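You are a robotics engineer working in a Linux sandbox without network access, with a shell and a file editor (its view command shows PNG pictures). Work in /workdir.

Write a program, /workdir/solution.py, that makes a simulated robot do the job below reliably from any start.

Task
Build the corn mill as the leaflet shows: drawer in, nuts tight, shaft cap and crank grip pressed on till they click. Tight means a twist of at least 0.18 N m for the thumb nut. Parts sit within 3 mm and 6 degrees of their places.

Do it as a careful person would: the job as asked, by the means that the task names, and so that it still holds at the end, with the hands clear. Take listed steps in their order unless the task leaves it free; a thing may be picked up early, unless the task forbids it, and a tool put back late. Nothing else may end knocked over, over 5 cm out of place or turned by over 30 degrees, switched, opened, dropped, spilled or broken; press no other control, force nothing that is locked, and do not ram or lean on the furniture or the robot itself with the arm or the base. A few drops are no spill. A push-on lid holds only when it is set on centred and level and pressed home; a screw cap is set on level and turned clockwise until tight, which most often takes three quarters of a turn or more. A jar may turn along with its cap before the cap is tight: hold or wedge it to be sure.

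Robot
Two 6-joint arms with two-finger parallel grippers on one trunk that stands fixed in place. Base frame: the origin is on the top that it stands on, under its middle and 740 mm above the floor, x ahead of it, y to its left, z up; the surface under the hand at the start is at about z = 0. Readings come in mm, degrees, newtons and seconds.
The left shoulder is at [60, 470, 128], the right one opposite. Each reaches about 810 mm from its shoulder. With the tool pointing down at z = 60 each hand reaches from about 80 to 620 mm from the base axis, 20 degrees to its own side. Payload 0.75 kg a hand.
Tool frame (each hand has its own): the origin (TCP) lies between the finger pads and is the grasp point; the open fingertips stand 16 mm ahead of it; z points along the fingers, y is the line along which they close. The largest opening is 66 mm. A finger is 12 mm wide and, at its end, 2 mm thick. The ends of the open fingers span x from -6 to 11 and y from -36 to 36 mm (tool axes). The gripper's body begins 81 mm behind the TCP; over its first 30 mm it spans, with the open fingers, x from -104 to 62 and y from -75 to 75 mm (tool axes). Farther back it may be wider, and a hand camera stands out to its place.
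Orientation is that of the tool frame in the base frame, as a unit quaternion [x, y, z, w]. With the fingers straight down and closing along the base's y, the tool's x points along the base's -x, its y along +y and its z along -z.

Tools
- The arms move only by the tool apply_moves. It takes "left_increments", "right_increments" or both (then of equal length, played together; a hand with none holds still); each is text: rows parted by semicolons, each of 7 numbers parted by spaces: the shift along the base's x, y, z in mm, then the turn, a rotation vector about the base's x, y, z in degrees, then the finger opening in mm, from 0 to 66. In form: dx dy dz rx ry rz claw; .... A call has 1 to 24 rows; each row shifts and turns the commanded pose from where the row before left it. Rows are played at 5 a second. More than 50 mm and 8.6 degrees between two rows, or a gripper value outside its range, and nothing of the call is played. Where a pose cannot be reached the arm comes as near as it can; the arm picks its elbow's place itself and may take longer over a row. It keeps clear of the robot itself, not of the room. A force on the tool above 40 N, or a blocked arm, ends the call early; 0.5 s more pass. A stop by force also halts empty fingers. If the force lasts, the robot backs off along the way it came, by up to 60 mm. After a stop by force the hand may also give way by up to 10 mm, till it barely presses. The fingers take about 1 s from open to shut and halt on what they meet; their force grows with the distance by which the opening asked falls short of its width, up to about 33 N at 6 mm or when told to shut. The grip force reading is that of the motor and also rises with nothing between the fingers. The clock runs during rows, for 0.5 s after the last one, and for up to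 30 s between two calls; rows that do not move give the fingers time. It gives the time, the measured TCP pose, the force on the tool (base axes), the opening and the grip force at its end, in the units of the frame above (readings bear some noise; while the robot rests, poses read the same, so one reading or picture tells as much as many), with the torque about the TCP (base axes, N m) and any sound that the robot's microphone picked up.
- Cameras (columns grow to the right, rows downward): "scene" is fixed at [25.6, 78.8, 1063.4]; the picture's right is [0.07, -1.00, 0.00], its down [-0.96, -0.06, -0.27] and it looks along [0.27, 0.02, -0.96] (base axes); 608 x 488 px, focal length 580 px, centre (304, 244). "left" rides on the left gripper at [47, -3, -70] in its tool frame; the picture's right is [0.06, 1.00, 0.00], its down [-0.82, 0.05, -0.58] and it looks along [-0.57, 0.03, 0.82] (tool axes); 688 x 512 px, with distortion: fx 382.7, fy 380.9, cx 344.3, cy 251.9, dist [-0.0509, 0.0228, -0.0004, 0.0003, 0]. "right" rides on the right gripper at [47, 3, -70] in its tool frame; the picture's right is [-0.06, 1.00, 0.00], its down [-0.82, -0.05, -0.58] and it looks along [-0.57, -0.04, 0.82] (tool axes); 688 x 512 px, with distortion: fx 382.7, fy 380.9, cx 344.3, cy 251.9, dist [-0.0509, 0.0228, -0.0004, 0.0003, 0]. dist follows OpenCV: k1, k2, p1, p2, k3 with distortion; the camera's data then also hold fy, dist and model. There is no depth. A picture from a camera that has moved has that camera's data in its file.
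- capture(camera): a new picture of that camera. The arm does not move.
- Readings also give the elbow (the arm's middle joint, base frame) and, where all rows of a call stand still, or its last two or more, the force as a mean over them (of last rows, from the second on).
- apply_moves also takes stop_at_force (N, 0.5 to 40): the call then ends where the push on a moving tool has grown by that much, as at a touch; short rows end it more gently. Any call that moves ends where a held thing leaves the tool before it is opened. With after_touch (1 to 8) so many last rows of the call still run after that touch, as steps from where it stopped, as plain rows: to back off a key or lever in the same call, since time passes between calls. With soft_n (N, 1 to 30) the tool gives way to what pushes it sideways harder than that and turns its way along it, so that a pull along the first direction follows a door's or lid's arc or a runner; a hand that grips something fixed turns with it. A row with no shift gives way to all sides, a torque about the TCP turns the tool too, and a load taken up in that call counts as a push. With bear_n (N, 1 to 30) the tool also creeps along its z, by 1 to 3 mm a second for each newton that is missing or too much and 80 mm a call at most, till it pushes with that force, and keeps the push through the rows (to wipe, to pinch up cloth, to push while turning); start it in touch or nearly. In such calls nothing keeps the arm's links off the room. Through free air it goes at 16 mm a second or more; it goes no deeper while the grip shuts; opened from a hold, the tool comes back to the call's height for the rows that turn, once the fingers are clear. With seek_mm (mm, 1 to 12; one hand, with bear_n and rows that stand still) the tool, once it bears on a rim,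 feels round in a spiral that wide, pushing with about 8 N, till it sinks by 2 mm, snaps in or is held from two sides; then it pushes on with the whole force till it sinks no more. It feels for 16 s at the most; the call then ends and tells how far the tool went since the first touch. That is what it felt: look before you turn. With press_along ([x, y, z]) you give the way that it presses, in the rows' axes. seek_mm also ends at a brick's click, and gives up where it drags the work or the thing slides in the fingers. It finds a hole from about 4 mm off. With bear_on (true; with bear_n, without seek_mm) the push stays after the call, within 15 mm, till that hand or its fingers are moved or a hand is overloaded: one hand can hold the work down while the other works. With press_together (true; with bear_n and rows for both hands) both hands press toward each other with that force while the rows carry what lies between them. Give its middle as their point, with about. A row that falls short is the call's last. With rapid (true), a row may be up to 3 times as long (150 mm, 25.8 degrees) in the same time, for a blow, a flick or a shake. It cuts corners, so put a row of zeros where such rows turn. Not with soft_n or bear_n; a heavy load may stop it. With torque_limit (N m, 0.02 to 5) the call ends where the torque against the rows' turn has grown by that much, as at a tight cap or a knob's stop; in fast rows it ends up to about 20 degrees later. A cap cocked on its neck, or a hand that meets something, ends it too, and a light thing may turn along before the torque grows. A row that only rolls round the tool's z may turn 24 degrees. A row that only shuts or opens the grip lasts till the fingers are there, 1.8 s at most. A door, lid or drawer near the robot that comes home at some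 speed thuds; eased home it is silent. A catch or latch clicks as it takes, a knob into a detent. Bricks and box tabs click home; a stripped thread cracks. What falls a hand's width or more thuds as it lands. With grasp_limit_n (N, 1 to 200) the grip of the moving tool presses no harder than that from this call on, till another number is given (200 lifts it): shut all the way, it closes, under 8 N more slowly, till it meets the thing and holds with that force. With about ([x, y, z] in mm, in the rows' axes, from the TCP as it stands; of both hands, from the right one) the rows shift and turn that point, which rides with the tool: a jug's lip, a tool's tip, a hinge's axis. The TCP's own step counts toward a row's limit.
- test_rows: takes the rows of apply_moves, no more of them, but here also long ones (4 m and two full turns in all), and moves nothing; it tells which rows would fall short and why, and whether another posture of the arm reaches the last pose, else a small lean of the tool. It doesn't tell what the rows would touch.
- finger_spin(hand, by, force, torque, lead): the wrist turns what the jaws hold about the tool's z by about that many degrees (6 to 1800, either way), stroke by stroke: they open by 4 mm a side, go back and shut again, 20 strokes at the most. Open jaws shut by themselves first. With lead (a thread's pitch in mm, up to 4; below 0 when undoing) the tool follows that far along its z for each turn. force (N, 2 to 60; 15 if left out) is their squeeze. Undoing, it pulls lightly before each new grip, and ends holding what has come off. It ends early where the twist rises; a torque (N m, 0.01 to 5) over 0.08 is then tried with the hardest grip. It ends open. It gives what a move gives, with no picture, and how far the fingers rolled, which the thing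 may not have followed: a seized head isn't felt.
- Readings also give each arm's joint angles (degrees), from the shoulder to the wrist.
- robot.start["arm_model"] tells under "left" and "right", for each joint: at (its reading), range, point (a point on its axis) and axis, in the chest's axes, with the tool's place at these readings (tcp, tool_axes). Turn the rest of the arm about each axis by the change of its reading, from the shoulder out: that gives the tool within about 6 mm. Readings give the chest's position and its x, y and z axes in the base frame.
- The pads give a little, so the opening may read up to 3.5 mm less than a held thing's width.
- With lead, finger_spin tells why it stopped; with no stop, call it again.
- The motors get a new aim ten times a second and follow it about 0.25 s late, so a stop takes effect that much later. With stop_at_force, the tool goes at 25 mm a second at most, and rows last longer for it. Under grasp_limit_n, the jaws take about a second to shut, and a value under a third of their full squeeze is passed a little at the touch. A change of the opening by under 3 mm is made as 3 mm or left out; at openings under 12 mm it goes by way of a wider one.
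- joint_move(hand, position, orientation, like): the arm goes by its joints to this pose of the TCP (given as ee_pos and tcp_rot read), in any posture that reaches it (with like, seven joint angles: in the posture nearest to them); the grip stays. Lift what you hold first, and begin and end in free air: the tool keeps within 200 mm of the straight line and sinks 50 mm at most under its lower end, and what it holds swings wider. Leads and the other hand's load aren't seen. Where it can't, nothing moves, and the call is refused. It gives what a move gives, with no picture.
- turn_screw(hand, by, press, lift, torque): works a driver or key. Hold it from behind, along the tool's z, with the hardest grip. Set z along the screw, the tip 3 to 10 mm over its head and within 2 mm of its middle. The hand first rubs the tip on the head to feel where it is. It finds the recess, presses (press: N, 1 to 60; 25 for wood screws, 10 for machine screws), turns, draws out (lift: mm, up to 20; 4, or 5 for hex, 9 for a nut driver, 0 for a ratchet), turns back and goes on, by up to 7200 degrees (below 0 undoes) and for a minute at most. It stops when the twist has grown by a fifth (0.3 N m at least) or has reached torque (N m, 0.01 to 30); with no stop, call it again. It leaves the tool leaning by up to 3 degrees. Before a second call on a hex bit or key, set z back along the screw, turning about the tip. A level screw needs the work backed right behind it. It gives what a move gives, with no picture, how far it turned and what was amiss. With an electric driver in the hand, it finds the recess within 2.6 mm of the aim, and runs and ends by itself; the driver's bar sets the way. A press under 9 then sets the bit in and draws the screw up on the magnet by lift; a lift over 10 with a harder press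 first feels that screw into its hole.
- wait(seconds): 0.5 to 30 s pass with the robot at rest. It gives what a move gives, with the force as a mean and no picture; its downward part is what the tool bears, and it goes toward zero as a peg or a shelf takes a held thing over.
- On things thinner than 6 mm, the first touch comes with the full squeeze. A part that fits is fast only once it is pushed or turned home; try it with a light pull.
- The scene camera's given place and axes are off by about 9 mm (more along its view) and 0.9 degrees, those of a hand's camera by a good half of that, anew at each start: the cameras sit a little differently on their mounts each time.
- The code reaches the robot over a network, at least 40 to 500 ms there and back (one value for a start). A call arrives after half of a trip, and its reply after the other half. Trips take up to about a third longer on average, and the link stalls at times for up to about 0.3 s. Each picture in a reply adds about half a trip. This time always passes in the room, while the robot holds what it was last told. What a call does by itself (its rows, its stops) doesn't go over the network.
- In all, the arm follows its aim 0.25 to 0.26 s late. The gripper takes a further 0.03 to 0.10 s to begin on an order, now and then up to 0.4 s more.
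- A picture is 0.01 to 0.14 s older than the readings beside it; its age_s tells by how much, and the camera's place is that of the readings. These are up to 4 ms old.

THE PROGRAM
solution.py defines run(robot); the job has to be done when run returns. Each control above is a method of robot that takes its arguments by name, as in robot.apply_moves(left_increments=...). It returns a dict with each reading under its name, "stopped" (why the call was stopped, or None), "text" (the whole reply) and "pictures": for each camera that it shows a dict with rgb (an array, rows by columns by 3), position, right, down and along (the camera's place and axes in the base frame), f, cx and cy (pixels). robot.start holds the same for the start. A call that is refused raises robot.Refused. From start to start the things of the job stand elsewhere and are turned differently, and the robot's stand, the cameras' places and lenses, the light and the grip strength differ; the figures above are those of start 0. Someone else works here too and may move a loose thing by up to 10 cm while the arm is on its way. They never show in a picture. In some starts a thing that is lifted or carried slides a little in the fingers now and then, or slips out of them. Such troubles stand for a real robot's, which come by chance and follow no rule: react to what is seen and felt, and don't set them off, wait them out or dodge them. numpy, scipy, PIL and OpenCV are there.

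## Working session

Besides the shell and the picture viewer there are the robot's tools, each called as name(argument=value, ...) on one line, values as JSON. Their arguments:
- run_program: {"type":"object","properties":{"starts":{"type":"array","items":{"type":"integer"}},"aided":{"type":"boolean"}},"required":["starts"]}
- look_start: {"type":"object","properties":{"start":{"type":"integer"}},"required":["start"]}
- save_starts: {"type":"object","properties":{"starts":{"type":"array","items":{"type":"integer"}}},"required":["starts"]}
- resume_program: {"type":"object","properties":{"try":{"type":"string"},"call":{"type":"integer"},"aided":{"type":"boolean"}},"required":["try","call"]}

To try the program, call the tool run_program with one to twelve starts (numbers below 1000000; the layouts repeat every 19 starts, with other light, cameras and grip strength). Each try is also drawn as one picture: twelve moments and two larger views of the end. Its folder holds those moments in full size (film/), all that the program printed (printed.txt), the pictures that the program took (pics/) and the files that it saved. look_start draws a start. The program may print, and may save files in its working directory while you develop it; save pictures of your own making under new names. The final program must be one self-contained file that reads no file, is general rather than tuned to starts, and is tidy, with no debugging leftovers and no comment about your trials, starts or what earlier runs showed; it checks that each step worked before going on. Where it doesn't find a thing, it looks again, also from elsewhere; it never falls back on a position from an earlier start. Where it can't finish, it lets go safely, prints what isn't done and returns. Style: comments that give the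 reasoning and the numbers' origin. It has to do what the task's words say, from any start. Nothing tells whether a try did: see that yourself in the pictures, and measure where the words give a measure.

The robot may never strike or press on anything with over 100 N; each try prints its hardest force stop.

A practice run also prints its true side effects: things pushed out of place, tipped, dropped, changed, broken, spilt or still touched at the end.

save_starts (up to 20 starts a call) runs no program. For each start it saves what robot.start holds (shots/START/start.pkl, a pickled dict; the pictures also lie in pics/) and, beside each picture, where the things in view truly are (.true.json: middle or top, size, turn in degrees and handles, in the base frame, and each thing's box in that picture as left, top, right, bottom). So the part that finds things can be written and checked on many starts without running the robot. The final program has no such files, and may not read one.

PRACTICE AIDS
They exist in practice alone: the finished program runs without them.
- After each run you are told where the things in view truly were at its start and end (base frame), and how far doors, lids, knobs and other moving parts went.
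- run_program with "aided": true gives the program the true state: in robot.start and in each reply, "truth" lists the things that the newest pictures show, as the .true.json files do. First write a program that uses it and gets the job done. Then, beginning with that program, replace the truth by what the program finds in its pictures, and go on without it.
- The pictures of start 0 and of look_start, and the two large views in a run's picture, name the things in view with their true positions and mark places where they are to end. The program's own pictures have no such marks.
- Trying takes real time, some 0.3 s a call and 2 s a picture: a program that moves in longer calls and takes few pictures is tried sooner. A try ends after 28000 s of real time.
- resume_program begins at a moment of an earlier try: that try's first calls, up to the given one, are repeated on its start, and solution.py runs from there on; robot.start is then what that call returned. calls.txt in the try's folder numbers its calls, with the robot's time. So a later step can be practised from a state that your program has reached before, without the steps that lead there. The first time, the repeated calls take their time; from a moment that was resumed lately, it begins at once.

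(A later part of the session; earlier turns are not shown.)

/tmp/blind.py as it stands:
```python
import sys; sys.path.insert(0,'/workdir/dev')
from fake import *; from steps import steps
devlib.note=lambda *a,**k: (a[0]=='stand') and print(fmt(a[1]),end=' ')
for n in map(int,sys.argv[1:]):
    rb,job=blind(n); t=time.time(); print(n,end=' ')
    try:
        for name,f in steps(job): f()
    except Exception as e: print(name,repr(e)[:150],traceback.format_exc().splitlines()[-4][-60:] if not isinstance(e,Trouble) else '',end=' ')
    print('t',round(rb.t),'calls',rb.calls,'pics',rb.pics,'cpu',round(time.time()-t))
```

```bash
cd /workdir && cat src/75_find.py src/78_hands.py
```

```text
# ---------------------------------------------------------------------------------------- finding

# Colours are ranges of a picture's tint.
RED = [(0.65, 9), (-1.0, 0.3), (0, 9)]
BRASS = [(0.2, 0.65), (-9, -0.72), (3.8, 9)]
WOOD = [(0.24, 0.56), (-0.72, -0.33), (3.8, 9)]
BLACK = [(-0.1, 0.32), (-0.36, 0.1), (0, 4.62)]
STEEL = [(-0.05, 0.3), (-0.38, 0.05), (3.6, 5.3)]
WHITE = [(-0.1, 0.24), (-0.33, 0.05), (4.6, 9)]
CREAM = [(-0.05, 0.24), (-0.4, -0.15), (4.6, 9)]
# For each kind its colour, and a patch by which it is noticed: colour, middle and width. The most
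# telling kinds come first, since what is found is not looked at again for the others.
LOOKS = {MILL: (BLACK, BLACK, (0, 0, DECK), 100), HOPPER: (RED, RED, (0, 0, 45), 70), DRAWER: (WOOD, BRASS, (0, -62, 25), 18),
         BRIDGE: (BLACK, BLACK, (0, 0, 8), 22), CRANK: (RED, RED, (0, 0, 10), 20), RING: (STEEL, STEEL, (0, 0, 25), 40),
         SHAFT: (STEEL, STEEL, (0, 0, 12), 20), PILLAR: (BRASS, BRASS, (0, 0, 40), 14), NUT: (BRASS, BRASS, (0, 0, 9), 22),
         GRIP: (WOOD, WOOD, (0, 0, 25), 24), COLLAR: (WHITE, WHITE, (0, 0, 13), 28), CAP: (BLACK, BLACK, (0, 0, 9), 15),
         SPRING: (STEEL, STEEL, (0, 0, 8), 14)}


def stances(kind):
    """A thing's poses on a level top, so finely turned that its far end moves by 8 mm a step."""
    far = np.linalg.norm(skin(kind)[:, :2] - LOOKS[kind][2][:2], axis=1).max()
    return [upright(0, 0, 0, yaw) for yaw in ([0] if kind.round else np.arange(0, kind.period, 460 / far))]


def scan(view, kind, shape, poses, floor, allowed, blur=1.5, most=6):
    """The places where a picture best shows a shape: its edges are tried, in each of the poses,
    wherever the kind's patch of colour may be."""
    _, colour, patch, width = LOOKS[kind]
    step = int(1.5 * blur + 0.5)
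    mask = cv2.blur((view.coloured(colour) & ~view.hidden).astype(np.float32), (int(1.2 * width),) * 2)
    v, u = np.nonzero((mask > 0.35)[::step, ::step])
    hits = []
    for stance in poses if len(u) else ():
        mark = carry(stance, patch)
        if not hits or abs(mark[2] - height) > 1:
            height, pixels = mark[2], step * np.c_[u, v]
            spots = view.on_level(pixels, height + floor(view.on_level(pixels, height)))
            spots = spots[(np.linalg.norm(spots - view.eye, axis=1) < 560) & allowed(spots)]
            cells = np.unique(np.floor(spots[:, :2] / 80), axis=0, return_inverse=True)[1].ravel()
        for cell in np.unique(cells):
            here = spots[cells == cell]
            middle = here.mean(axis=0)
            place = shifted(stance, middle - mark)
            points, runs, weights = view.outline(shape, place, (), 5 * blur, False)
            score = view.agreement(carry(place, points) + (here - middle)[:, None], runs @ place[:3, :3].T, weights, blur, 0.7)
            for _ in range(2):
                k = score.argmax()
                hits.append((score[k], shifted(stance, here[k] - mark)))
                score[np.linalg.norm(here - here[k], axis=1) < width] = -1
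    return distinct([hit for hit in hits if hit[0] > 0.06], kind)[:most]


def distinct(hits, kind):
    """The hits by merit, without those that repeat a better one."""
    kept = []
    for merit, place in sorted(hits, key=lambda hit: -hit[0])[:60]:
        steps = (gap(place, other) for _, other in kept)
        if not any(np.linalg.norm(s[:3]) < 10 and np.linalg.norm(s[3:]) < 20 for s in steps):
            kept.append((merit, place))
    return kept


def weigh(views, kind, guess):
    """How much speaks for a thing at about this place, and the place as the best picture has it.
    Edges that are there count for it and missing ones against; its colour has to be right."""
    merit, best = 0.0, Fit(guess)
    for view in views:
        if len(view.outline(kind.shape, guess, (), 4.0)[0]) < 12:
            continue
        start = slide(view, kind.shape, guess, 5)[0]
        found = fit([view], kind.shape, guess, (3, 3, 1.5, 0.7, 0.7, 4), (), (4, 3, 2), start)
        pixels = view.pixels_of(kind.shape, found.place)
        colour = view.read(view.coloured(LOOKS[kind][0]), pixels).mean() if len(pixels) else 0.0
        size = len(view.outline(kind.shape, found.place, (), 4.0)[0]) / len(view.outline(kind.shape, found.place, (), 4.0, False)[0])
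        merit += size * (found.share * min(1.0, colour / 0.6) - 0.5)
        best = max(best, found, key=lambda f: f.count)
    return merit, best.place


def find_tray(views, side):
    """A tray's place on one side of the table: where a 300 x 220 mm window has the most cream
    within it and the most wood round it."""
    xs, ys = np.arange(60, 640, 4), side * np.arange(-60, 620, 4)
    points = grid(xs, ys) + 8 * UP
    cream, wood, seen = np.zeros((3, len(points)), np.float32)
    for view in views:
        pixels = view.project(points)
        shown = view.shows(pixels) & (unit(points - view.eye) @ view.place[:3, 2] > 0.6)
        cream += shown * view.read(view.coloured(CREAM), pixels)
        wood += shown * view.read(view.coloured(WOOD), pixels)
        seen += shown
    cream, wood = ((a / np.maximum(seen, 1)).reshape(len(xs), len(ys)) for a in (cream, wood))
    window, best = grid(np.arange(-200, 201, 4), side * np.arange(-200, 201, 4)), (0.3, None)
    for yaw in np.arange(-90, 90, 1.5):
        beyond = table_room(window, Thing(TRAY, upright(0, 0, 0, yaw)).blocks()).reshape(101, 101)
        inside, around = (beyond < 0).astype(np.float32), (np.abs(beyond - 12) < 12).astype(np.float32)
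        score = sum(cv2.filter2D(image, -1, kernel / inside.sum(), borderType=cv2.BORDER_CONSTANT)
                    for image, kernel in ((cream - wood, inside), (wood, around)))
        i, j = np.unravel_index(score.argmax(), score.shape)
        if score[i, j] > best[0]:
            best = (score[i, j], upright(xs[i], ys[j], 0, yaw))
    note("tray", side, best[0], best[1] is not None and np.r_[best[1][:2, 3], yaw_of(best[1])])
    return best[1]


def lettering(view, place):
    """How much more gold there is on the deck's front, over the opening, than on its back."""
    strips = [view.project(carry(place, grid(range(-30, 31), side * np.arange(42, 60)) + DECK * UP)) for side in (-1, 1)]
    if not all(view.shows(strip).mean() > 0.6 for strip in strips):
        return 0.0
    gold = view.tint[..., 0] - view.tint[..., 1] > 0.62
    return np.subtract(*(view.read(gold, strip[view.shows(strip)]).mean() for strip in strips))


def sweep(near):
    """Points all over the table, by their distance from a first one."""
    points = grid(range(130, 440, 150), range(-520, 530, 210))
    return [near * np.array([1.0, 1.0, 0.0])] + sorted(points, key=lambda p: np.linalg.norm(p - near))


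class Finder(Lookout):
    """Searches the table for things whose places are not known."""

    def nearer(self, point):
        """The hand that sees a point better; the left one, which does the fine work, is preferred."""
        return self.left if self.left.range_to(point) < max(560, self.right.range_to(point)) else self.right

    def spot_mill(self, view):
        """The mill's place in a picture, though maybe turned by half a turn; or None."""
        if view is None:
            return None
        body, deck = self.mill_shapes()
        hits = scan(view, MILL, deck, [upright(0, 0, 0, yaw) for yaw in range(0, 180, 6)],
                    lambda p: 0.0, lambda p: p[:, 0] > 60, 3.0, 3)
        best = Fit(None)
        for _, guess in hits:
            for yaw in (0, 180):
                found = lock_on(view, body, deck, guess @ upright(0, 0, 0, yaw), (15, 15, 15, 4, 4, 6), 16)
                if found.count > 80 and found.share > best.share:
                    best = found
            if best.share > 0.8:
                break
        note("spot mill", best.share, best.count, view=view, items=[(body, best.place, ())] if best.count else [])
        return best.place if best.share > 0.62 else None

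    def find_mill(self):
        """Find the body, tell its front from its back, and measure it with the left hand."""
        for point in sweep(np.array([330.0, 80, 0]) if self.mill.haunt is None else self.mill.haunt[:3] * (1, 1, 0)):
            arm = self.nearer(point)
            rough = self.spot_mill(self.look_at(arm, point, 0, 235 if self.mill.haunt is None else 280))
            for side in () if rough is None else (0, 45, -45):
                view = self.look_at(arm, rough[:3, 3] * (1, 1, 0) + 60 * UP, side, 215)
                place = self.spot_mill(view)
                gold = 0.0 if place is None else lettering(view, place)
                note("gold", gold)
                if abs(gold) > 0.1:
                    self.put_mill(levelled(place @ upright(0, 0, 0, 0 if gold > 0 else 180), 0.0))
                    self.mark = None
                    if self.study_mill(self.left, (0, 45, -45), True):
                        return
                    self.lose_mill()
        raise Trouble("the mill's body is not to be seen")

    def detect(self, views, thing):
        """Look for one part in some pictures of the same ground, apart from all that is known."""
        kind, known = thing.kind, self.blocks(*self.trays, *(t for t in self.parts if t.place is None))

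        def free(points):
            return (table_room(points, known) > 0) & (points[:, 0] > -60) & (points[:, 0] < 620)

        hits = distinct([hit for view in views for hit in scan(view, kind, kind.shape, stances(kind), self.floor, free)], kind)
        weighed = [weigh(views, kind, place) for _, place in hits[:6]]
        merit, place = max(weighed, key=lambda w: w[0], default=(0.0, None))
        note("detect " + kind.name, np.array([w[0] * 10 for w in weighed]), place is not None and place[:3, 3])
        if merit > 0.15 * len(views):
            thing.place = levelled(place, float(self.floor(place[None, :3, 3])[0]))
            for view in views:
                view.hidden |= view.cover(kind.shape, place)

    def detect_all(self, views, things):
        views = [view for view in views if view is not None]
        for view in views:
            for thing in [self.mill] + self.parts:
                if thing.place is not None and thing is not view.arm.held:
                    view.hidden |= view.cover(thing.kind.shape, thing.place)
        for thing in sorted(things, key=lambda t: list(LOOKS).index(t.kind)):
            if thing.place is None and views:
                self.detect(views, thing)

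    def search(self, things, near):
        """Look round a point, and then ever farther from it, till these parts are found."""
        for point in sweep(near):
            if all(thing.place is not None for thing in things):
                return
            arm = self.nearer(point)
            self.detect_all([self.look_at(arm, point, side * np.sign(arm.shoulder[1])) for side in (0, 50)], things)
        missing = [thing.kind.name for thing in things if thing.place is None]
        if missing:
            raise Trouble("not found on the table: " + ", ".join(missing))

    def find_all(self):
        """Find the body, on which both arms learn their errors, then each side's tray and parts."""
        if self.mill.place is None:
            self.find_mill()
        if self.study_mill(self.right, (0, 35, -35), True) + self.study_mill(self.left, (0,)) < 3:
            raise Trouble("the two hands do not agree on the mill's place")
        sides = {}
        for arm, tray in zip((self.right, self.left), self.trays):
            side = np.sign(arm.shoulder[1])
            first = [self.look_at(arm, np.array([330.0, y * side, 0]), 25 * side) for y in (200, 330)]
            rough = find_tray([view for view in first if view is not None], side)
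            if rough is None:
                raise Trouble(f"no tray is seen before the {arm.hand} hand")
            views = [self.look_at(arm, rough[:3, 3] + (x, 0, 0), turn * side) for x, turn in ((40, 0), (20, 50), (-120, 0))]
            sides[arm] = [view for view in views if view is not None]
            found = find_tray([view for view in first + views if view is not None], side)
            tray.place = rough if found is None else found
        for views in sides.values():
            self.detect_all(views, self.parts)
        self.search(self.parts, self.trays[1].at - (170, 0, 0))


# ----------------------------------------------------------------------------- taking and putting

def opening(kind):
    return min(66.0, kind.width + 18)


def hover(thing, tool):
    """How far above its hold a hand waits, with the fingertips just over the thing's top."""
    return max(14.0, thing.blocks()[:, 6].max() + 14 - carry(tool, (3.5, 0, 16))[2])


class Hands(Finder):
    def awkwardness(self, arm, tool, rise, width, blocks):
        """What speaks against working at this pose and `rise` above it: little room, a twisted
        wrist, a stretched arm, a leaning hand."""
        high = drawn_back(tool, rise)
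        if arm.joints_for(high) is None:
            return np.inf
        space = min(self.clear(arm, T, width, blocks) for T in (tool, high))
        if space < 1:
            return np.inf
        q, stretch = arm.joints_for(tool, 601.0), np.linalg.norm(carry(high, (0, 0, -200)) - arm.shoulder)
        return (2 * max(0, 10 - space) + abs(q[5]) / 25 + max(0, abs(q[5]) - 150) + abs(q[3]) / 6
                + max(0, stretch - 560) / 3 + (180 - lean_of(tool)) / 3)

    def choose(self, arm, thing, places, rise, extra=lambda tool: 0):
        """The best way to hold a thing, given where it is and the places where it may go."""
        kind, blocks = thing.kind, self.blocks(thing, *self.trays)
        costs, best = {}, (np.inf, None, None)
        for hold in kind.holds:
            tool = thing.place @ hold
            if (180 - lean_of(tool)) / 1.5 > best[0]:
                continue
            first = self.awkwardness(arm, tool, hover(thing, tool), opening(kind), blocks)
            for place in places if first < best[0] else ():
                tool = place @ hold
                key = tuple(np.round(tool[:3].ravel(), 1))
                if key not in costs:
                    costs[key] = self.awkwardness(arm, tool, rise, kind.width + 9, blocks) + extra(tool)
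                if first + costs[key] < best[0]:
                    best = (first + costs[key], hold, place)
        if best[1] is None:
            raise Trouble(f"the {arm.hand} hand finds no way to take the {kind.name}")
        return best[1:]

    def pick(self, arm, thing, hold):
        kind = thing.kind
        rise = hover(thing, thing.place @ hold)
        self.clear_for(arm)
        self.travel(arm, drawn_back(thing.place @ hold, rise), opening(kind))
        if not self.sight(snap(arm), thing):
            thing.lose()
            raise Trouble(f"the {kind.name} is no longer where it was")
        goal = thing.place @ hold
        arm.settle(drawn_back(goal, rise - 6), within=1.5, tries=3)
        arm.go(drawn_back(goal, 3), 12)
        arm.settle(goal, within=0.9, tries=4)
        width = arm.grip(0)
        if not max(0.8, kind.width - 4.5) < width < kind.width + 4:
            arm.grip(opening(kind))
            arm.go(drawn_back(goal, rise), 20)
            thing.lose()
            raise Trouble(f"the fingers closed to {width:.1f} mm on the {kind.name}")
        # Closing centres the thing between the pads.
        arm.held, arm.hold, arm.rest = thing, inverse(arm.tool) @ thing.place, thing.place
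        arm.hold[1, 3] = inverse(hold)[1, 3]
        thing.seat = None
        arm.go(shifted(goal, 24 * UP), 15)    # clear of the tray's pegs

    def let_go(self, arm, rise):
        thing, tool = arm.held, arm.tool
        thing.place = tool @ arm.hold
        arm.relax()
        arm.grip(thing.kind.width + 10)
        arm.held = None
        arm.go(drawn_back(tool, rise), 20)

    def put(self, arm, place):
        """Stand the held thing on the table."""
        thing, arm.rest = arm.held, place
        self.travel(arm, shifted(place, 14 * UP) @ inverse(arm.hold))
        self.sight_held(snap(arm))
        goal = place @ inverse(arm.hold)
        arm.go(shifted(goal, 5 * UP), 15)
        left = arm.advance(goal, -UP, 2.5, 4.0, press=True)
        note("put", left, arm.force)
        thing.place = place
        self.let_go(arm, hover(thing, goal))
        thing.place = shifted(place, (thing.at - place[:3, 3]) * (1, 1, 0))

    def spots(self, mill_at, blocks):
        """Points of the table that both hands reach, and what speaks against each as a place to
        hand over, with the mill at mill_at: a long reach, little room, the mill under the arm."""
        points = grid(range(105, 340, 15), range(-90, 100, 15))
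        reach = np.max([np.linalg.norm((points - arm.shoulder)[:, :2], axis=1) for arm in self.arms], axis=0)
        space = table_room(points, blocks)
        to_mill = (np.asarray(mill_at)[..., None, :] - points)[..., :2]
        to_shoulder = unit((self.left.shoulder - points)[:, :2])
        beside = np.abs(to_mill[..., 0] * to_shoulder[:, 1] - to_mill[..., 1] * to_shoulder[:, 0])
        apart = np.linalg.norm(to_mill, axis=-1)
        cost = (reach - 470) / 2 + 2 * np.maximum(0, reach - 530) + np.maximum(0, 65 - space) + np.maximum(0, 190 - apart)
        return points, cost + np.maximum(0, 100 - beside) / 3 + 999 * ((space < 35) | (apart < 135))

    def hand_over(self, thing):
        """The right hand stands a part on the table where the left hand can take it."""
        blocks = self.blocks(thing)
        points, costs = self.spots(self.mill.at, self.blocks(thing, self.mill))
        for k in np.argsort(costs)[:24:3]:
            places = [upright(*points[k], yaw) for yaw in range(0, 360, 15)]
            places = [T for T in places if room(carry(T, skin(thing.kind)), blocks) > 15 and (
                thing.kind.round or all(self.left.joints_for(T @ hold) is not None for hold in thing.kind.holds))]
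            try:
                hold, place = self.choose(self.right, thing, places, 35)
                self.choose(self.left, Thing(thing.kind, place), [place], 0)
            except Trouble:
                continue
            self.pick(self.right, thing, hold)
            return self.put(self.right, place)
        raise Trouble(f"there is no place to hand over the {thing.kind.name}")
```

```bash
cd /workdir && cat src/79_stand.py src/80_job.py
```

```text
# ------------------------------------------------------------------------------- placing the body

class Stand(Hands):
    """Brings the body to where the left hand can work on it from straight above."""

    def plan_stand(self, with_lane):
        """The points over which to slide the body to the best stand. That is 300 to 370 mm from
        the left shoulder, near a place for handing over and, at first, has a free lane in front
        of its opening. The drawer passes over the trays' rims, so those may lie in the lane."""
        arm, now = self.left, self.mill.place
        fitted = [part for part in self.parts if part.fitted]
        blocks = self.blocks(self.mill, *fitted)
        xs, ys = (now[k, 3] + 8 * np.arange(np.ceil((a - now[k, 3]) / 8), (b - now[k, 3]) / 8)
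                  for k, a, b in ((0, 100, 560), (1, -140, 400)))
        stands = grid(xs, ys)
        outline = np.vstack([skin(MILL)[::2]] + [carry(part.seat, skin(DRAWER))[::2] for part in fitted if part.kind is DRAWER])
        outline = cv2.convexHull(outline[:, :2].astype(np.float32))[:, 0]
        foot = np.vstack([np.linspace(a, b, 1 + int(np.linalg.norm(b - a) / 14), False) for a, b in zip(outline, np.roll(outline, 1, 0))])
        space = np.min([table_room(stands + now[:3, :2] @ p, blocks) for p in foot], axis=0)

        reach = np.linalg.norm((stands - arm.shoulder)[:, :2], axis=1)
        moved = np.linalg.norm((stands - now[:3, 3])[:, :2], axis=1)
        cost = 3 * np.maximum(0, reach - 370) + 3 * np.maximum(0, 300 - reach) + 0.3 * moved + 60 * (moved > 1)
        cost += self.spots(stands, blocks)[1].min(axis=1) + 2 * np.maximum(0, 25 - space) + 9999 * ((space < 12) & (moved > 1))
        if with_lane:
            drawer = next(part for part in self.parts if part.kind is DRAWER)
            beside = self.blocks(self.mill, drawer, *self.trays)
            lane = np.min([table_room(stands + now[:3, :3] @ p, beside) for p in grid(range(-52, 53, 26), range(-225, -64, 20))], axis=0)
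            hand = np.linalg.norm((stands + now[:3, :3] @ (0, -195, 0) - arm.shoulder)[:, :2], axis=1)
            cost += 4 * np.maximum(0, 30 - lane) + 2 * np.maximum(0, hand - 500) + 9999 * ((lane < 10) | (hand < 220) | (hand > 555))

        least, chart = min(space[moved.argmin()] - 2, 12), space.reshape(len(xs), len(ys)).astype(np.float32)

        def free(a, b):
            cells = (np.linspace(a, b, 30)[..., :2] - (xs[0], ys[0])) / 8
            return cv2.remap(chart, cells[..., ::-1].reshape(30, -1, 2).astype(np.float32), None, cv2.INTER_LINEAR,
                             borderMode=cv2.BORDER_REPLICATE).min(axis=0) >= least

        corners = stands[free(now[:3, 3], stands) & (space > 12)]
        for k in np.argsort(cost)[:300]:
            if cost[k] > 9000:
                break
            if free(now[:3, 3], stands[k]).all():
                return [stands[k]] if moved[k] > 1 else []
            through = corners[free(corners, stands[k])] if len(corners) else corners
            if len(through):
                detour = np.linalg.norm(through - now[:3, 3], axis=1) + np.linalg.norm(through - stands[k], axis=1)
                return [through[(detour - 3 * np.minimum(table_room(through, blocks), 120)).argmin()], stands[k]]
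        raise Trouble("there is no free place for the mill")

    def grasp_to_slide(self, way):
        """The tool pose, in the body's frame, and the post that it takes: the pin, or a rod where
        the pin is out of reach. The hand stands upright and closes along the pull: so the pads
        cannot slip off, and they keep the body from tipping."""
        arm, mill, options = self.left, self.mill, []
        others = self.blocks(mill)
        for x in (0, ROD, -ROD):
            rods = mill.blocks()[[k for k, at in ((4, ROD), (5, -ROD)) if at != x]]
            for yaw, lean in itertools.product((*range(-120, -59, 10), *range(60, 121, 10)), (0, 8, 16)):
                tool = pinch(carry(mill.place, (x, 0, 90 + lean / 3)), bearing(way) + yaw, lean)
                if self.clear(arm, tool, 26, np.vstack([rods, others])) > 2.5:
                    cost = abs(x) + abs(abs(yaw) - 90) + 3 * lean + abs(arm.joints_for(tool, 601.0)[5]) / 10
                    options.append((cost, inverse(mill.place) @ tool, x))
        if not options:
            raise Trouble("the mill's body is out of reach")
        return min(options, key=lambda option: option[0])[1:]

    def slide_mill(self, to):
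        """The body weighs some 2.5 kg, too much to lift, so it is drawn over the table."""
        arm, mill = self.left, self.mill
        grasp, post = self.grasp_to_slide(to - mill.at)
        self.clear_for(arm)
        self.travel(arm, raised(arm, mill.place @ grasp, 215), 26)
        self.mill_picture(arm)
        tool, way = mill.place @ grasp, (to - mill.at) * (1, 1, 0)
        if post:
            way *= min(1.0, 90 / np.linalg.norm(way))    # drawn by a rod, it turns as it goes
        for rise in (60, 35, 12):
            arm.go(raised(arm, tool, tool[2, 3] + rise), 20)
        arm.settle(tool, within=1.5, tries=3)
        if not 4 < arm.grip(0) < 13:
            arm.grip(26)
            raise Trouble("the fingers did not close on the mill's pin")
        lead, along = np.array([0, 0, 5.0]), unit(way)
        for _ in range(30):
            gone = arm.tool[:3, 3] - tool[:3, 3]
            left = (way - gone) @ along
            if left < 6 or arm.width < 3:
                break
            # The order runs ahead of the hand. It draws up by some 8 N, which eases the friction.
            aim = tool[:3, 3] + along * (gone @ along + min(left, 24))
            stopped = arm.move(pose(tool[:3, :3], aim + lead), 8, learn=False)
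            miss = (aim - arm.tool[:3, 3]) * (1, 1, 0)
            lead = lead + np.clip(0.6 * miss, -8, 8) * (not stopped)
            lead[2] = np.clip(lead[2] + 0.4 * (arm.force[2] + 10), 0, 16)
            note("pull", stopped, left, lead, arm.force, arm.width)
        moved = (arm.tool[:3, 3] - tool[:3, 3]) * (1, 1, 0)
        arm.go(shifted(tool, moved), 10, learn=False)
        arm.relax()
        arm.grip(30)
        self.put_mill(shifted(mill.place, moved))
        self.mark = None
        arm.go(shifted(arm.tool, 50 * UP), 20)
        arm.go(raised(arm, arm.tool, 225), 30)
        if not self.study_mill(arm, (0,), True):
            self.lose_mill()
            raise Trouble("the mill is not seen after sliding it")

    def place_mill(self, with_lane):
        for _ in range(6):
            stops = self.plan_stand(with_lane)
            note("stand", self.mill.at[:2], *(p[:2] for p in stops))
            if not stops:
                return
            self.slide_mill(stops[0])


# ---------------------------------------------------------------------------------------- the job

SHAFT_TOP = 216.0     # with the shaft on its spring
CRANK_YAW = -30.0     # in the leaflet's view from above it points 30 degrees to the front of the bridge
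# Sideways offsets (mm) to try, one after the other, when a hole does not take its pin.
PROBES = [np.zeros(3)] * 2 + [r * heading(a + 20 * r) for r, step in ((1.2, 90), (2.4, 60)) for a in range(0, 360, step)]


def at(x, z, yaw=0.0):
    return upright(x, 0, z, yaw)


class Job(Stand):
    def ready(self, thing):
        """See to it that the mill and a part are known, and the part in the left hand's reach."""
        if self.mill.place is None:
            self.find_mill()
        if thing.place is None:
            self.search([thing], thing.haunt[:3] * (1, 1, 0))
        if self.left.range_to(thing.at) > 560:
            self.hand_over(thing)

    def seat(self, thing, seat):
        thing.seat, thing.place = seat, self.mill.place @ seat

    # The drawer

    def pusher(self, y, z=30.0):
        """The easiest pose with the fingertips at a point in front of the drawer's knob."""
        blocks = self.blocks(*self.trays, *(part for part in self.parts if part.kind is DRAWER))
        tools = [pinch(carry(self.mill.place, (0, y, z)), yaw_of(self.mill.place) + 90 + yaw) for yaw in (0, 180, 90, -90)]
        costs = [self.awkwardness(self.left, tool, 30, 0, blocks) + 8 * k for k, tool in enumerate(tools)]
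        if min(costs) == np.inf:
            raise Trouble("the left hand cannot get in front of the drawer")
        return tools[int(np.argmin(costs))]

    def insert_drawer(self, drawer):
        """Hold the drawer by its front wall and feed it into the opening, which leaves it 2 mm
        all round. The deck stops the inner finger when 34 mm are still to go."""
        arm = self.left

        def out(by, aside=0.0, up=0.0):
            return self.mill.place @ pose(at=(aside, -17.5 - by, 13.5 + up))

        self.ready(drawer)
        self.place_mill(True)
        # The hand that holds the drawer looks sideways, so the mill is measured beforehand.
        self.travel(arm, self.pusher(-180, 130), 66)
        self.mill_picture(arm)
        hold, _ = self.choose(arm, drawer, [out(130, 0, 2)], 40)
        self.pick(arm, drawer, hold)
        self.sight_held(snap(arm))
        self.travel(arm, out(132, 0, 30) @ inverse(arm.hold))
        for aside, up in ((0, 2), (0, 4), (2.5, 2), (-2.5, 2), (0, 0), (2.5, 4), (-2.5, 4), (5, 3), (-5, 3), (0, 6)):
            self.sight_held(snap(arm))
            arm.go(out(126, aside, up) @ inverse(arm.hold), 15)
            arm.settle(out(122, aside, up) @ inverse(arm.hold), carry(arm.hold, (0, 70, 0)), 0.7, 5)
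            left = arm.advance(out(100, aside, up) @ inverse(arm.hold), self.mill.place[:3, 1], 4.0, 9.0, learn=False)
            note("drawer", aside, up, left, arm.force)
            if left < 11:
                break
            arm.go(out(128, aside, up) @ inverse(arm.hold), 12, learn=False)
        else:
            raise Trouble("the drawer does not go into its opening")
        for by in (80, 56, 34):
            arm.go(out(by, aside, up - 1) @ inverse(arm.hold), 12, learn=False)
            note("drawer", by, gap(arm.tool @ arm.hold, out(by)), arm.force)
        self.let_go(arm, 50)
        self.seat(drawer, inverse(self.mill.place) @ out(34))

    def close_drawer(self, drawer):
        """Push the drawer home by its knob, with the shut fingers, and see that it is."""
        arm, home = self.left, upright(0, -17.5, 13)
        if self.mill.place is None:
            self.find_mill()
        for give in (7.0, 10.0, 13.0):
            start = drawer.seat[1, 3] - 98
            tool = self.pusher(start)
            self.travel(arm, tool, 0)
            inward = self.mill.place[:3, 1]
            left = arm.advance(shifted(tool, (-96 - start) * inward), inward, 6.0, give, press=True, learn=False)
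            note("push", left, arm.force)
            arm.go(shifted(arm.tool, 15 * UP - 20 * inward), 20)
            self.seat(drawer, home)
            off = self.drawer_gap(drawer)
            if off < 2.0:
                return
            self.seat(drawer, shifted(home, (0, -off, 0)))
        raise Trouble("the drawer does not close")

    def drawer_gap(self, drawer):
        """How far the drawer stands out, seen from the front."""
        arm = self.left
        self.travel(arm, self.pusher(-165, 95), 66)
        view = self.mill_picture(arm)
        behind, doubt = self.screens(view, drawer), doubt_at(drawer.place, drawer.place, (0.7, 9.0, 0.5), (0.3, 0.3, 0.7))
        starts = [drawer.place @ pose(at=(0, -y, 0)) for y in range(0, 45, 4)]
        found = max((fit([view], DRAWER.shape, T, doubt, behind, (4, 2)) for T in starts), key=lambda f: f.share)
        off = -carry(inverse(self.mill.place), found.place[:3, 3])[1] - 17.5
        note("drawer gap", off, found.share, found.count, view=view, items=[(DRAWER.shape, found.place, behind)])
        return off

    # Parts that go on from above

    def thread(self, seat, gate):
        """Bring the held part's hole over the tip of a pin, at the height `gate`, and down past it."""
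        arm, above = self.left, gate - seat[2, 3]
        for probe in PROBES:
            self.sight_held(self.mill_picture(arm))
            goal = shifted(self.mill.place @ seat, probe) @ inverse(arm.hold)
            arm.settle(shifted(goal, (above + 3) * UP), arm.hold[:3, 3], 0.6, 7)
            note("over", gap(arm.tool, shifted(goal, (above + 3) * UP)))
            left = arm.advance(shifted(goal, (above - 8) * UP), -UP, 2.5, 7.0, learn=False)
            note("gate", gate, probe[:2], left, arm.force)
            if left < 4:
                return
            arm.go(shifted(goal, (above + 8) * UP), 10, learn=False)
        raise Trouble(f"the {arm.held.kind.name} does not go over its pin")

    def bring(self, thing, seat, gates, cost=lambda tool: 0.0):
        """Fetch a part and lower it over the pins' tips, at the heights `gates`, onto a seat in the
        mill. Tell that seat, turned as the part has been set on."""
        arm = self.left
        self.ready(thing)
        places = [self.mill.place @ seat @ upright(0, 0, 0, yaw) for yaw in np.arange(0, 360, thing.kind.period)]
        inward, rise = self.mill.at - places[0][:3, 3], gates[0] - seat[2, 3] + 10

        def costs(tool):
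            # Off the middle, the camera should look toward the mill so as to see enough of it.
            away = abs(wrap(bearing(-tool[:3, 0]) - bearing(inward))) if np.hypot(*inward[:2]) > 20 else 0.0
            return cost(tool) + away / 8

        hold, place = self.choose(arm, thing, places, rise, costs)
        seat = inverse(self.mill.place) @ place
        self.pick(arm, thing, hold)
        self.travel(arm, shifted(self.mill.place @ seat, rise * UP) @ inverse(arm.hold))
        for gate in gates:
            goal = shifted(self.mill.place @ seat, (gate - seat[2, 3] + 10) * UP) @ inverse(arm.hold)
            if arm.tool[2, 3] > goal[2, 3] + 8:
                arm.go(goal, 12, learn=False)
            self.thread(seat, gate)
        goal = self.mill.place @ seat @ inverse(arm.hold)
        if arm.tool[2, 3] > goal[2, 3] + 14:
            arm.go(shifted(goal, 8 * UP), 10, learn=False)
        left = arm.advance(goal, -UP, 3.0, 8.0, learn=False)
        note("seat", left, arm.force)
        if left > 6:
            raise Trouble(f"the {thing.kind.name} sticks {left:.0f} mm above its seat")
        return seat

    def release(self, thing, seat, rise=30.0):
        """Let go of a part on the mill, and see that it sits."""
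        arm = self.left
        self.let_go(arm, rise)
        self.seat(thing, seat)
        found = self.sight_fitted(self.mill_picture(arm), thing)

    def stack(self, thing, seat, gates, fall=0.0):
        """Set a part on. Where the hand cannot follow it right down, it slides the last `fall` mm."""
        self.release(thing, shifted(self.bring(thing, shifted(seat, fall * UP), gates), -fall * UP))

    def screw_on(self, nut, seat):
        """The nut slides down its rod till 7 mm above the bridge, where it takes the thread, of
        about 1.1 mm pitch. From there it is turned by strokes of the wrist."""
        arm = self.left

        def grip_anew(height, roll):
            arm.relax()
            arm.grip(NUT.width + 9)
            arm.roll(roll - arm.q[5])
            tool = pointing(carry(self.mill.place @ seat, (0, 0, height + 20)), bearing(-arm.tool[:3, 0]))
            arm.settle(tool, (0, 0, 10), 0.7, 3)
            arm.grip(0)

        self.bring(nut, shifted(seat, 9 * UP), [ROD_TOP], lambda tool: 99 * (180 - lean_of(tool)))
        turned = 0.0
        for _ in range(14):
            grip_anew(max(0.0, 7 - turned / 315), 166)
            before = arm.q[5]
            stopped = arm.roll(-166 - before, torque_limit=0.12)
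            turned += before - arm.q[5]
            note("stroke", turned, stopped, arm.width)
            if stopped and (turned > 1900 or before - arm.q[5] < 40):
                break
        else:
            raise Trouble("the thumb nut turns without getting tight")
        # The last joint gives by a degree for each 0.08 N m, so its lag shows the twist.
        grip_anew(0, max(arm.q[5], -120))
        for _ in range(8):
            arm.roll(-3, 1.5)
            note("tight", arm.q[5], arm.q[5] - arm.order[5], np.array(arm.reply["left_wrist_torque"]) * 100)
            if arm.q[5] - arm.order[5] > 4:
                break
        self.release(nut, seat)

    def fit_crank(self, crank, seat):
        """The crank's hexagon has only 2 degrees of play. So it is borne down on the shaft's and
        turned till it drops on, within a sixth of a turn; then both are turned to their place."""
        arm = self.left
        rest = shifted(seat, 19 * UP) @ upright(0, 0, 0, -30)
        self.bring(crank, rest, [SHAFT_TOP], lambda tool: 0 if arm.joints_for(tool, 601.0) is None else max(0, abs(arm.joints_for(tool, 601.0)[5]) - 80))

        def aim(yaw, z):
            return self.mill.place @ seat @ upright(0, 0, z, yaw) @ inverse(arm.hold)

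        def height():
            return (inverse(self.mill.place @ seat) @ arm.tool @ arm.hold)[2, 3]

        for yaw in (*range(-30, 41, 5), *range(35, -41, -5)):
            arm.go(aim(yaw, 9), 5, learn=False)
            note("hex", yaw, height(), arm.force)
            if height() < 13.5:
                break
        else:
            raise Trouble("the crank does not drop on the shaft's hexagon")
        left = arm.advance(aim(yaw, 0), -UP, 3.0, 8.0, learn=False)
        note("crank seat", left)
        if left > 5:
            raise Trouble("the crank sticks on the shaft")
        arm.go(aim(0, 1), 10, learn=False)
        self.sight_held(self.mill_picture(arm))
        arm.go(aim(0, 1), 10, learn=False)
        self.release(crank, seat)

    def press_on(self, thing, seat, gate):
        """Set a push fit on its pin and press, about 3 N harder each time, till it snaps."""
        arm = self.left
        seat = shifted(self.bring(thing, shifted(seat, 2 * UP), [gate]), -2 * UP)
        snaps, goal = arm.snaps, self.mill.place @ seat @ inverse(arm.hold)
        for depth in np.arange(3, 34, 3):
            stopped = arm.move(shifted(goal, -depth * UP), 10, learn=False)
            note("press", depth, gap(arm.tool, goal)[:3], arm.force, arm.reply.get("heard"))
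            if arm.snaps > snaps or stopped:
                break
        self.release(thing, seat)
        if arm.snaps == snaps:
            raise Trouble(f"the {thing.kind.name} does not snap on")

    # The whole

    def steps(self):
        drawer, spring, shaft, ring, hopper, pillar, other_pillar, bridge, nut, other_nut, collar, crank, grip, cap = self.parts
        crank_seat = at(0, 188, CRANK_YAW)
        return [("find the parts", self.find_all),
                ("put the drawer in", self.insert_drawer, drawer),
                ("close the drawer", self.close_drawer, drawer),
                ("place the body", self.place_mill, False),
                ("set the spring on", self.stack, spring, at(0, 76), [PIN_TOP], 9),
                ("set the burr shaft on", self.stack, shaft, at(0, 90), [PIN_TOP]),
                ("set the ring burr on", self.stack, ring, at(0, 76), [SHAFT_TOP, 117], 23),
                ("set the hopper on", self.stack, hopper, at(0, 86), [SHAFT_TOP, 116]),
                ("set the first pillar on", self.stack, pillar, at(ROD, 76), [ROD_TOP]),
                ("set the second pillar on", self.stack, other_pillar, at(-ROD, 76), [ROD_TOP]),
                ("set the bridge on", self.stack, bridge, at(0, 154), [SHAFT_TOP, ROD_TOP]),
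                ("tighten the first nut", self.screw_on, nut, at(ROD, 166)),
                ("tighten the second nut", self.screw_on, other_nut, at(-ROD, 166)),
                ("set the collar on", self.stack, collar, at(0, 166), [SHAFT_TOP]),
                ("set the crank on", self.fit_crank, crank, crank_seat),
                ("press the shaft cap on", self.press_on, cap, at(0, 206), SHAFT_TOP),
                ("press the crank grip on", self.press_on, grip, crank_seat @ at(79.5, 5), 209)]

    def recover(self):
        """Empty both hands, setting down what they hold where it stood last, and lift them."""
        for arm in self.arms:
            if arm.held is not None:
                self.put(arm, arm.rest)
            self.rise(arm)

    def attempt(self, step, *arguments):
        for last in (False, False, False, True):
            try:
                self.recover()
                return step(*arguments)
            except Trouble as trouble:
                note("TROUBLE", trouble)
                if last:
                    raise
```

```bash
cd /workdir && cat dev/devsol.py dev/devlib.py dev/dbg.py dev/all.py dev/blind.py dev/fake.py; cat solution.py
```

```text
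import sys; sys.path.insert(0,'/workdir/dev')
from devlib import *
def tell_step(job,rb,thing):
    T=rb.capture(camera='scene').get('truth',[]); B=truth_of(T,'mill body')
    if B and isinstance(thing,Thing):
        for t in T:
            if t['name']==NAMES.get(thing.kind.name,thing.kind.name): note('TRUE',t['name'],carry(inverse(B[0]),t['centre']),t['foot_top_z'],'yaw',wrap(t['yaw']-yaw_of(B[0])),'tilt',t['tilt'])
def run_dev(robot,first=0,last=99,state=None,hook=None):
    if state: state=glob.glob('/workdir/runs/'+state.replace('/','*/'))[0]
    rb=Log(robot,int(state.split('_')[-1][:-4]) if state else 0); k=-1
    try:
        job=restore(state,rb) if state else Job(rb)
        if hook: hook(job,rb)
        for k,(name,*step) in enumerate(job.steps()):
            if first<=k<=last:
                note('## STEP',k,name); job.attempt(*step); tell_step(job,rb,step[1] if len(step)>1 else None); keep(job,f'{k} {name}')
        print('done')
    except Exception:
        s=traceback.format_exc(); note('EXC',s.splitlines()[-1]); open('exc.txt','w').write(s); print('step',k,s.splitlines()[-1][:150])
    rb.save()
def exp(robot,state,f):
    base=int(state.split('_')[-1][:-4]); rb=Log(robot,base)
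    try: f(restore(glob.glob('/workdir/runs/'+state.replace('/','*/'))[0],rb),rb)
    except Exception:
        s=traceback.format_exc(); note('EXC',s.splitlines()[-1]); open('exc.txt','w').write(s); print(s[-500:])
    rb.save()
import sys,glob,pickle,json,time,os,io,traceback
sys.path.insert(0,'/workdir/dev')
NOTES=[]; CTX={}
def fmt(x):
    if isinstance(x,np.ndarray): return '['+' '.join(f'{v:.1f}' for v in x.ravel())+']'
    if isinstance(x,(float,np.floating)): return f'{x:.2f}'
    return str(x)[:110]
def note(*a,view=None,items=None):
    rb=CTX.get('robot'); n=(len(rb.L)-1+rb.base) if rb else 0
    line=f'{n} '+' '.join(fmt(x) for x in a)
    if view is not None and rb:
        os.makedirs('dbg',exist_ok=True); k=len(NOTES); NOTES.append(1)
        with open('fits.pkl','ab') as f: pickle.dump(dict(name=a[0],n=n,i=len(rb.L)-1,place=view.place,tool=getattr(view,'tool',None),hand=view.arm.hand if hasattr(view,'arm') else None,width=view.arm.width if hasattr(view,'arm') else None,found=[i[1] for i in items],args=a[1:]),f)
        cv2.imwrite(f'dbg/{n:04d}_{k:03d}_{str(a[0]).replace(" ","_")}.jpg',draw(view,[(i[0],i[1],(0,255,0),i[2]) for i in items],2,gam=.75)[:,:,::-1],[1,88])
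    if rb:
        with open('notes.txt','a') as f: f.write(line+'\n')
    else: print(line)
for f in sorted(glob.glob(os.environ.get('SRC','/workdir/src')+'/[1-8]*.py')):
    exec(compile(open(f).read(),f,'exec'))
from mont import mont
np.set_printoptions(precision=2,suppress=True,linewidth=200)
class Log:
    def __init__(s,robot,base=0):
        s.r=robot; s.L=[('start',{},robot.start)]; s.start=robot.start; s.Refused=robot.Refused; s.base=base; CTX['robot']=s
    def __getattr__(s,n):
        def f(**k):
            o=getattr(s.r,n)(**k); s.L.append((n,k,o)); return o
        return f
    def save(s):
        for n,k,o in s.L:
            for p in o.get('pictures',{}).values(): p['rgb']=cv2.imencode('.png',np.asarray(p['rgb']))[1]
        pickle.dump(s.L,open('log.pkl','wb'))
def load(run):
    L=pickle.load(open(glob.glob(f'/workdir/runs/{run}*/log.pkl')[0],'rb'))
    for n,k,o in L:
        for p in o.get('pictures',{}).values():
            if p['rgb'].ndim<3: p['rgb']=cv2.imdecode(p['rgb'],1)
    return L
KINDS={k.name:k for k in list(globals().values()) if isinstance(k,Kind)}
class P(pickle.Pickler):
    def persistent_id(s,o): return o.name if isinstance(o,Kind) else 'robot' if isinstance(o,Log) else None
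def keep(job,name):
    rb=CTX['robot']; n=len(rb.L)-1+rb.base
    with open(f'state_{n}.pkl','wb') as f: P(f).dump(job)
    note('== STATE',name,n,'t',job.left.reply['time_s'])
def restore(path,robot):
    class U(pickle.Unpickler):
        def persistent_load(s,i): return robot if i=='robot' else KINDS[i]
    return U(open(path,'rb')).load()
NAMES={'mill body':'mill body','drawer':'meal drawer','spring':'burr spring','pillar':'brass pillar','bridge':'mill bridge','collar':'shaft collar','burr tray':'mill burr tray','drawer tray':'mill drawer tray'}
FIX={'mill body':pose(at=(0,-3,0)),'crank':upright(0,39,0,-90),'bridge':upright(0,0,0,90),'burr tray':upright(0,0,0,90),'drawer tray':upright(0,0,0,90)}
def truth_of(things,name):
    return [upright(t['centre'][0],t['centre'][1],t['foot_top_z'][0],t['yaw'])@FIX.get(name,np.eye(4)) for t in things if t['name']==NAMES.get(name,name)]
def layout_truth(start):
    B=truth_of(start['truth'],'mill body')[0]
    for s in range(19):
        T=max((json.load(open(f))['things'] for f in glob.glob(f'/workdir/shots/{s}/pics/*.true.json')),key=len)
        if np.abs(gap(truth_of(T,'mill body')[0],B)).max()<3: return T
def fill_from_truth(job,start):
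    T=layout_truth(start); used={}
    job.trays[0].place=truth_of(T,'burr tray')[0]
    for t in [job.mill]+job.parts:
        k=used[t.kind.name]=used.get(t.kind.name,-1)+1; t.place=truth_of(T,t.kind.name)[k]
    job.trays[1].place=levelled(job.parts[7].place@pose(at=(-50,70,0)),0)
def tell(job,robot,names=None):
    o=robot.capture(camera='scene'); T=o.get('truth',[]); B=truth_of(T,'mill body')
    for t in T:
        if B and t['name']!='mill body' and np.hypot(*(np.array(t['centre'])-B[0][:3,3])[:2])<110 and (not names or NAMES.get(names,names)==t['name']):
            note('TRUE',t['name'],carry(inverse(B[0]),t['centre']),t['foot_top_z'],'yaw',wrap(t['yaw']-yaw_of(B[0])),'tilt',t['tilt'])
def draw(view,items,scale=2,crop=None,gam=0.7,pad=25):
    im=(255*(view.rgb/255)**gam).astype('uint8')
    im=cv2.resize(im,None,fx=scale,fy=scale,interpolation=cv2.INTER_CUBIC); allp=[]
    for it in items:
        sh,pl=it[:2]; col=it[2] if len(it)>2 else (0,255,0)
        p,r,w=view.outline(sh,pl,it[3] if len(it)>3 else (),4.0)
        px=view.project(carry(pl,p)); allp.append(px)
        for q in (px+.5)*scale-.5: cv2.circle(im,tuple(np.rint(q*16).astype(int)),12,col,-1,cv2.LINE_AA,4)
    if crop=='auto':
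        a=np.vstack(allp)
        if len(a)==0: return im
        lo=np.maximum(a.min(0)-pad,0).astype(int); hi=(a.max(0)+pad).astype(int); crop=(lo[0],lo[1],hi[0],hi[1])
    if crop: im=im[int(crop[1]*scale):int(crop[3]*scale),int(crop[0]*scale):int(crop[2]*scale)]
    return np.ascontiguousarray(im)
def tiles(ims,out,size=440,cols=4):
    o=[]
    for im in ims:
        s=size/max(im.shape[:2]); o.append(cv2.resize(im,None,fx=s,fy=s,interpolation=cv2.INTER_AREA if s<1 else cv2.INTER_CUBIC))
    mont(o,out,cols=cols,rot=False)
import sys,glob,cv2,numpy as np
# dbg.py run pat1 pat2 ... : montage of debug overlays, cropped round the green dots unless F=1
import os
run=glob.glob(f'/workdir/runs/{sys.argv[1]}*')[0]; fs=[]
for p in sys.argv[2:]: fs+=sorted(glob.glob(f'{run}/dbg/*{p}*'))
size=int(os.environ.get('S',400)); cols=int(os.environ.get('C',3)); pad=int(os.environ.get('P',60)); out=[]
for f in fs:
    im=cv2.imread(f); g=(im[...,1].astype(int)-np.maximum(im[...,0],im[...,2])>110)
    if g.any() and not os.environ.get('F'):
        y,x=np.nonzero(g); im=im[max(y.min()-pad,0):y.max()+pad,max(x.min()-pad,0):x.max()+pad]
    im=im[::-1,::-1]; s=size/max(im.shape[:2]); im=cv2.resize(im,None,fx=s,fy=s,interpolation=cv2.INTER_AREA if s<1 else cv2.INTER_CUBIC)
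    cv2.putText(im,os.path.basename(f)[:-4],(2,12),0,.4,(0,255,255),1); out.append(im)
h=max(i.shape[0] for i in out); W=np.zeros((h*((len(out)+cols-1)//cols),size*min(cols,len(out)),3),'uint8')
for k,i in enumerate(out): W[k//cols*h:k//cols*h+i.shape[0],k%cols*size:k%cols*size+i.shape[1]]=i
cv2.imwrite('/tmp/a.png',W); print(len(out),W.shape)
import sys,glob,pickle,json,time
sys.path.insert(0,'/workdir/dev')
for f in sorted(glob.glob('/workdir/src/[1-8]*.py')):
    exec(compile(open(f).read(),f,'exec'))
from mont import mont
np.set_printoptions(precision=2,suppress=True,linewidth=200)
class Log:
    def __init__(s,robot):
        s.r=robot; s.L=[('start',{},robot.start)]; s.start=robot.start; s.Refused=robot.Refused
    def __getattr__(s,n):
        def f(**k):
            o=getattr(s.r,n)(**k); s.L.append((n,k,o)); return o
        return f
    def save(s): pickle.dump(s.L,open('log.pkl','wb'))
def truth_of(o,name):
    return [upright(t['centre'][0],t['centre'][1],t['foot_top_z'][0],t['yaw']) for t in o.get('truth',[]) if t['name']==name]
def draw(view,items,scale=2,crop=None,gam=0.7,pad=25):
    im=(255*(view.rgb/255)**gam).astype('uint8')
    im=cv2.resize(im,None,fx=scale,fy=scale,interpolation=cv2.INTER_CUBIC); allp=[]
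    for it in items:
        sh,pl=it[:2]; col=it[2] if len(it)>2 else (0,255,0)
        p,r,w=view.outline(sh,pl,it[3] if len(it)>3 else (),4.0)
        px=view.project(carry(pl,p)); allp.append(px)
        for q in (px+.5)*scale-.5: cv2.circle(im,tuple(np.rint(q*16).astype(int)),12,col,-1,cv2.LINE_AA,4)
    if crop=='auto':
        a=np.vstack(allp)
        if len(a)==0: return im
        lo=np.maximum(a.min(0)-pad,0).astype(int); hi=(a.max(0)+pad).astype(int); crop=(lo[0],lo[1],hi[0],hi[1])
    if crop: im=im[int(crop[1]*scale):int(crop[3]*scale),int(crop[0]*scale):int(crop[2]*scale)]
    return np.ascontiguousarray(im)
def tiles(ims,out,size=440,cols=4):
    o=[]
    for im in ims:
        s=size/max(im.shape[:2]); o.append(cv2.resize(im,None,fx=s,fy=s,interpolation=cv2.INTER_AREA if s<1 else cv2.INTER_CUBIC))
    mont(o,out,cols=cols,rot=False)
import sys; sys.path.insert(0,'/workdir/dev')
from fake import *
devlib.note=lambda *a,**k: (a[0]=='stand') and len(a)>2 and print('>'.join(fmt(x) for x in a[1:]).replace('.0',''),end=' ')
for n in map(int,sys.argv[1:]):
    rb,job=blind(n); t=time.time(); print(n,end=' ')
    try:
        for name,f,*a in job.steps()[1:int(os.environ.get('N',99))]: f(*a)
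    except Exception as e: print(name,repr(e)[:150],traceback.format_exc().splitlines()[-4:-1] if not isinstance(e,Trouble) else '',end=' ')
    print('t',round(rb.t),'calls',rb.calls,'pics',rb.pics,'cpu',round(time.time()-t),flush=True)
"""kinematic stand-in for the robot: catches coding errors and checks the planners, no vision"""
import sys; sys.path.insert(0,'/workdir/dev')
import devlib; from devlib import *
class Fake:
    Refused=RuntimeError
    def __init__(s,n):
        s.start=pickle.load(open(f'/workdir/shots/{n}/start.pkl','rb')); s.o=dict(s.start,stopped=None); s.t=0; s.calls=0; s.pics=0
        s.start['truth']=max((json.load(open(f))['things'] for f in glob.glob(f'/workdir/shots/{n}/pics/*.true.json')),key=len)
        s.ch={h:Chain(s.start,h) for h in('left','right')}; s.q={h:np.array(s.start[h+'_joint angles'])[JOINTS] for h in s.ch}; s.want=lambda h:7.6
    def wait(s,**k): return s.o
    def apply_moves(s,**k):
        for h in s.ch:
            if h+'_increments' not in k: continue
            T=s.ch[h].forward(s.q[h])[0]
            for r in k[h+'_increments'].split(';'):
                r=np.array(r.split(),float); assert np.linalg.norm(r[:3])<=50 and np.linalg.norm(r[3:6])<=(8.6 if r[:3].any() else 24),r
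                T=nudged(T,r[:6]); q=s.ch[h].solve(T,s.q[h]); assert q is not None,('unreachable row',h,T[:3,3])
                assert np.all(q>s.ch[h].range[:,0]) and np.all(q<s.ch[h].range[:,1]),('range',q); s.q[h]=q; s.t+=.2
            s.o=dict(s.o); s.o[h+'_ee_pos']=T[:3,3].copy(); s.o[h+'_tcp_rot']=Rotation.from_matrix(T[:3,:3]).as_quat(); s.o[h+'_joint angles']=np.insert(s.q[h],2,0)
            s.o[h+'_grip_width']=r[6] if r[6]>0 else s.want(h); s.t+=.8; s.calls+=1; s.o['time_s']=s.t
            s.o['stopped']='torque' if 'torque_limit' in k else None; s.o['heard']='snap'
        return s.o
def blind(n):
    rb=Fake(n); job=Job(rb); fill_from_truth(job,rb.start)
    class V: pass
    def snap(arm):
        v=V(); v.arm=arm; v.tool=arm.tool; rb.pics+=1; return v
    devlib.snap=snap; job.sight_mill=lambda *a:True; job.sight_held=lambda *a:None; job.sight_fitted=lambda v,t:t.place
    def sight(v,t,*a): rb.want=lambda h:t.kind.width; return True
    job.sight=sight
    def dg(d): job.travel(job.left,job.pusher(-165,95),66); return 0
    job.drawer_gap=dg
    sl=job.slide_mill
    def slide(g): rb.want=lambda h:7.6; sl(g)
    job.slide_mill=slide
    for a in (job.left,job.right): a.band=a.band*0
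    return rb,job
import sys; sys.path.insert(0,'/workdir/dev')
from devsol import *
def run(robot): run_dev(robot)
```

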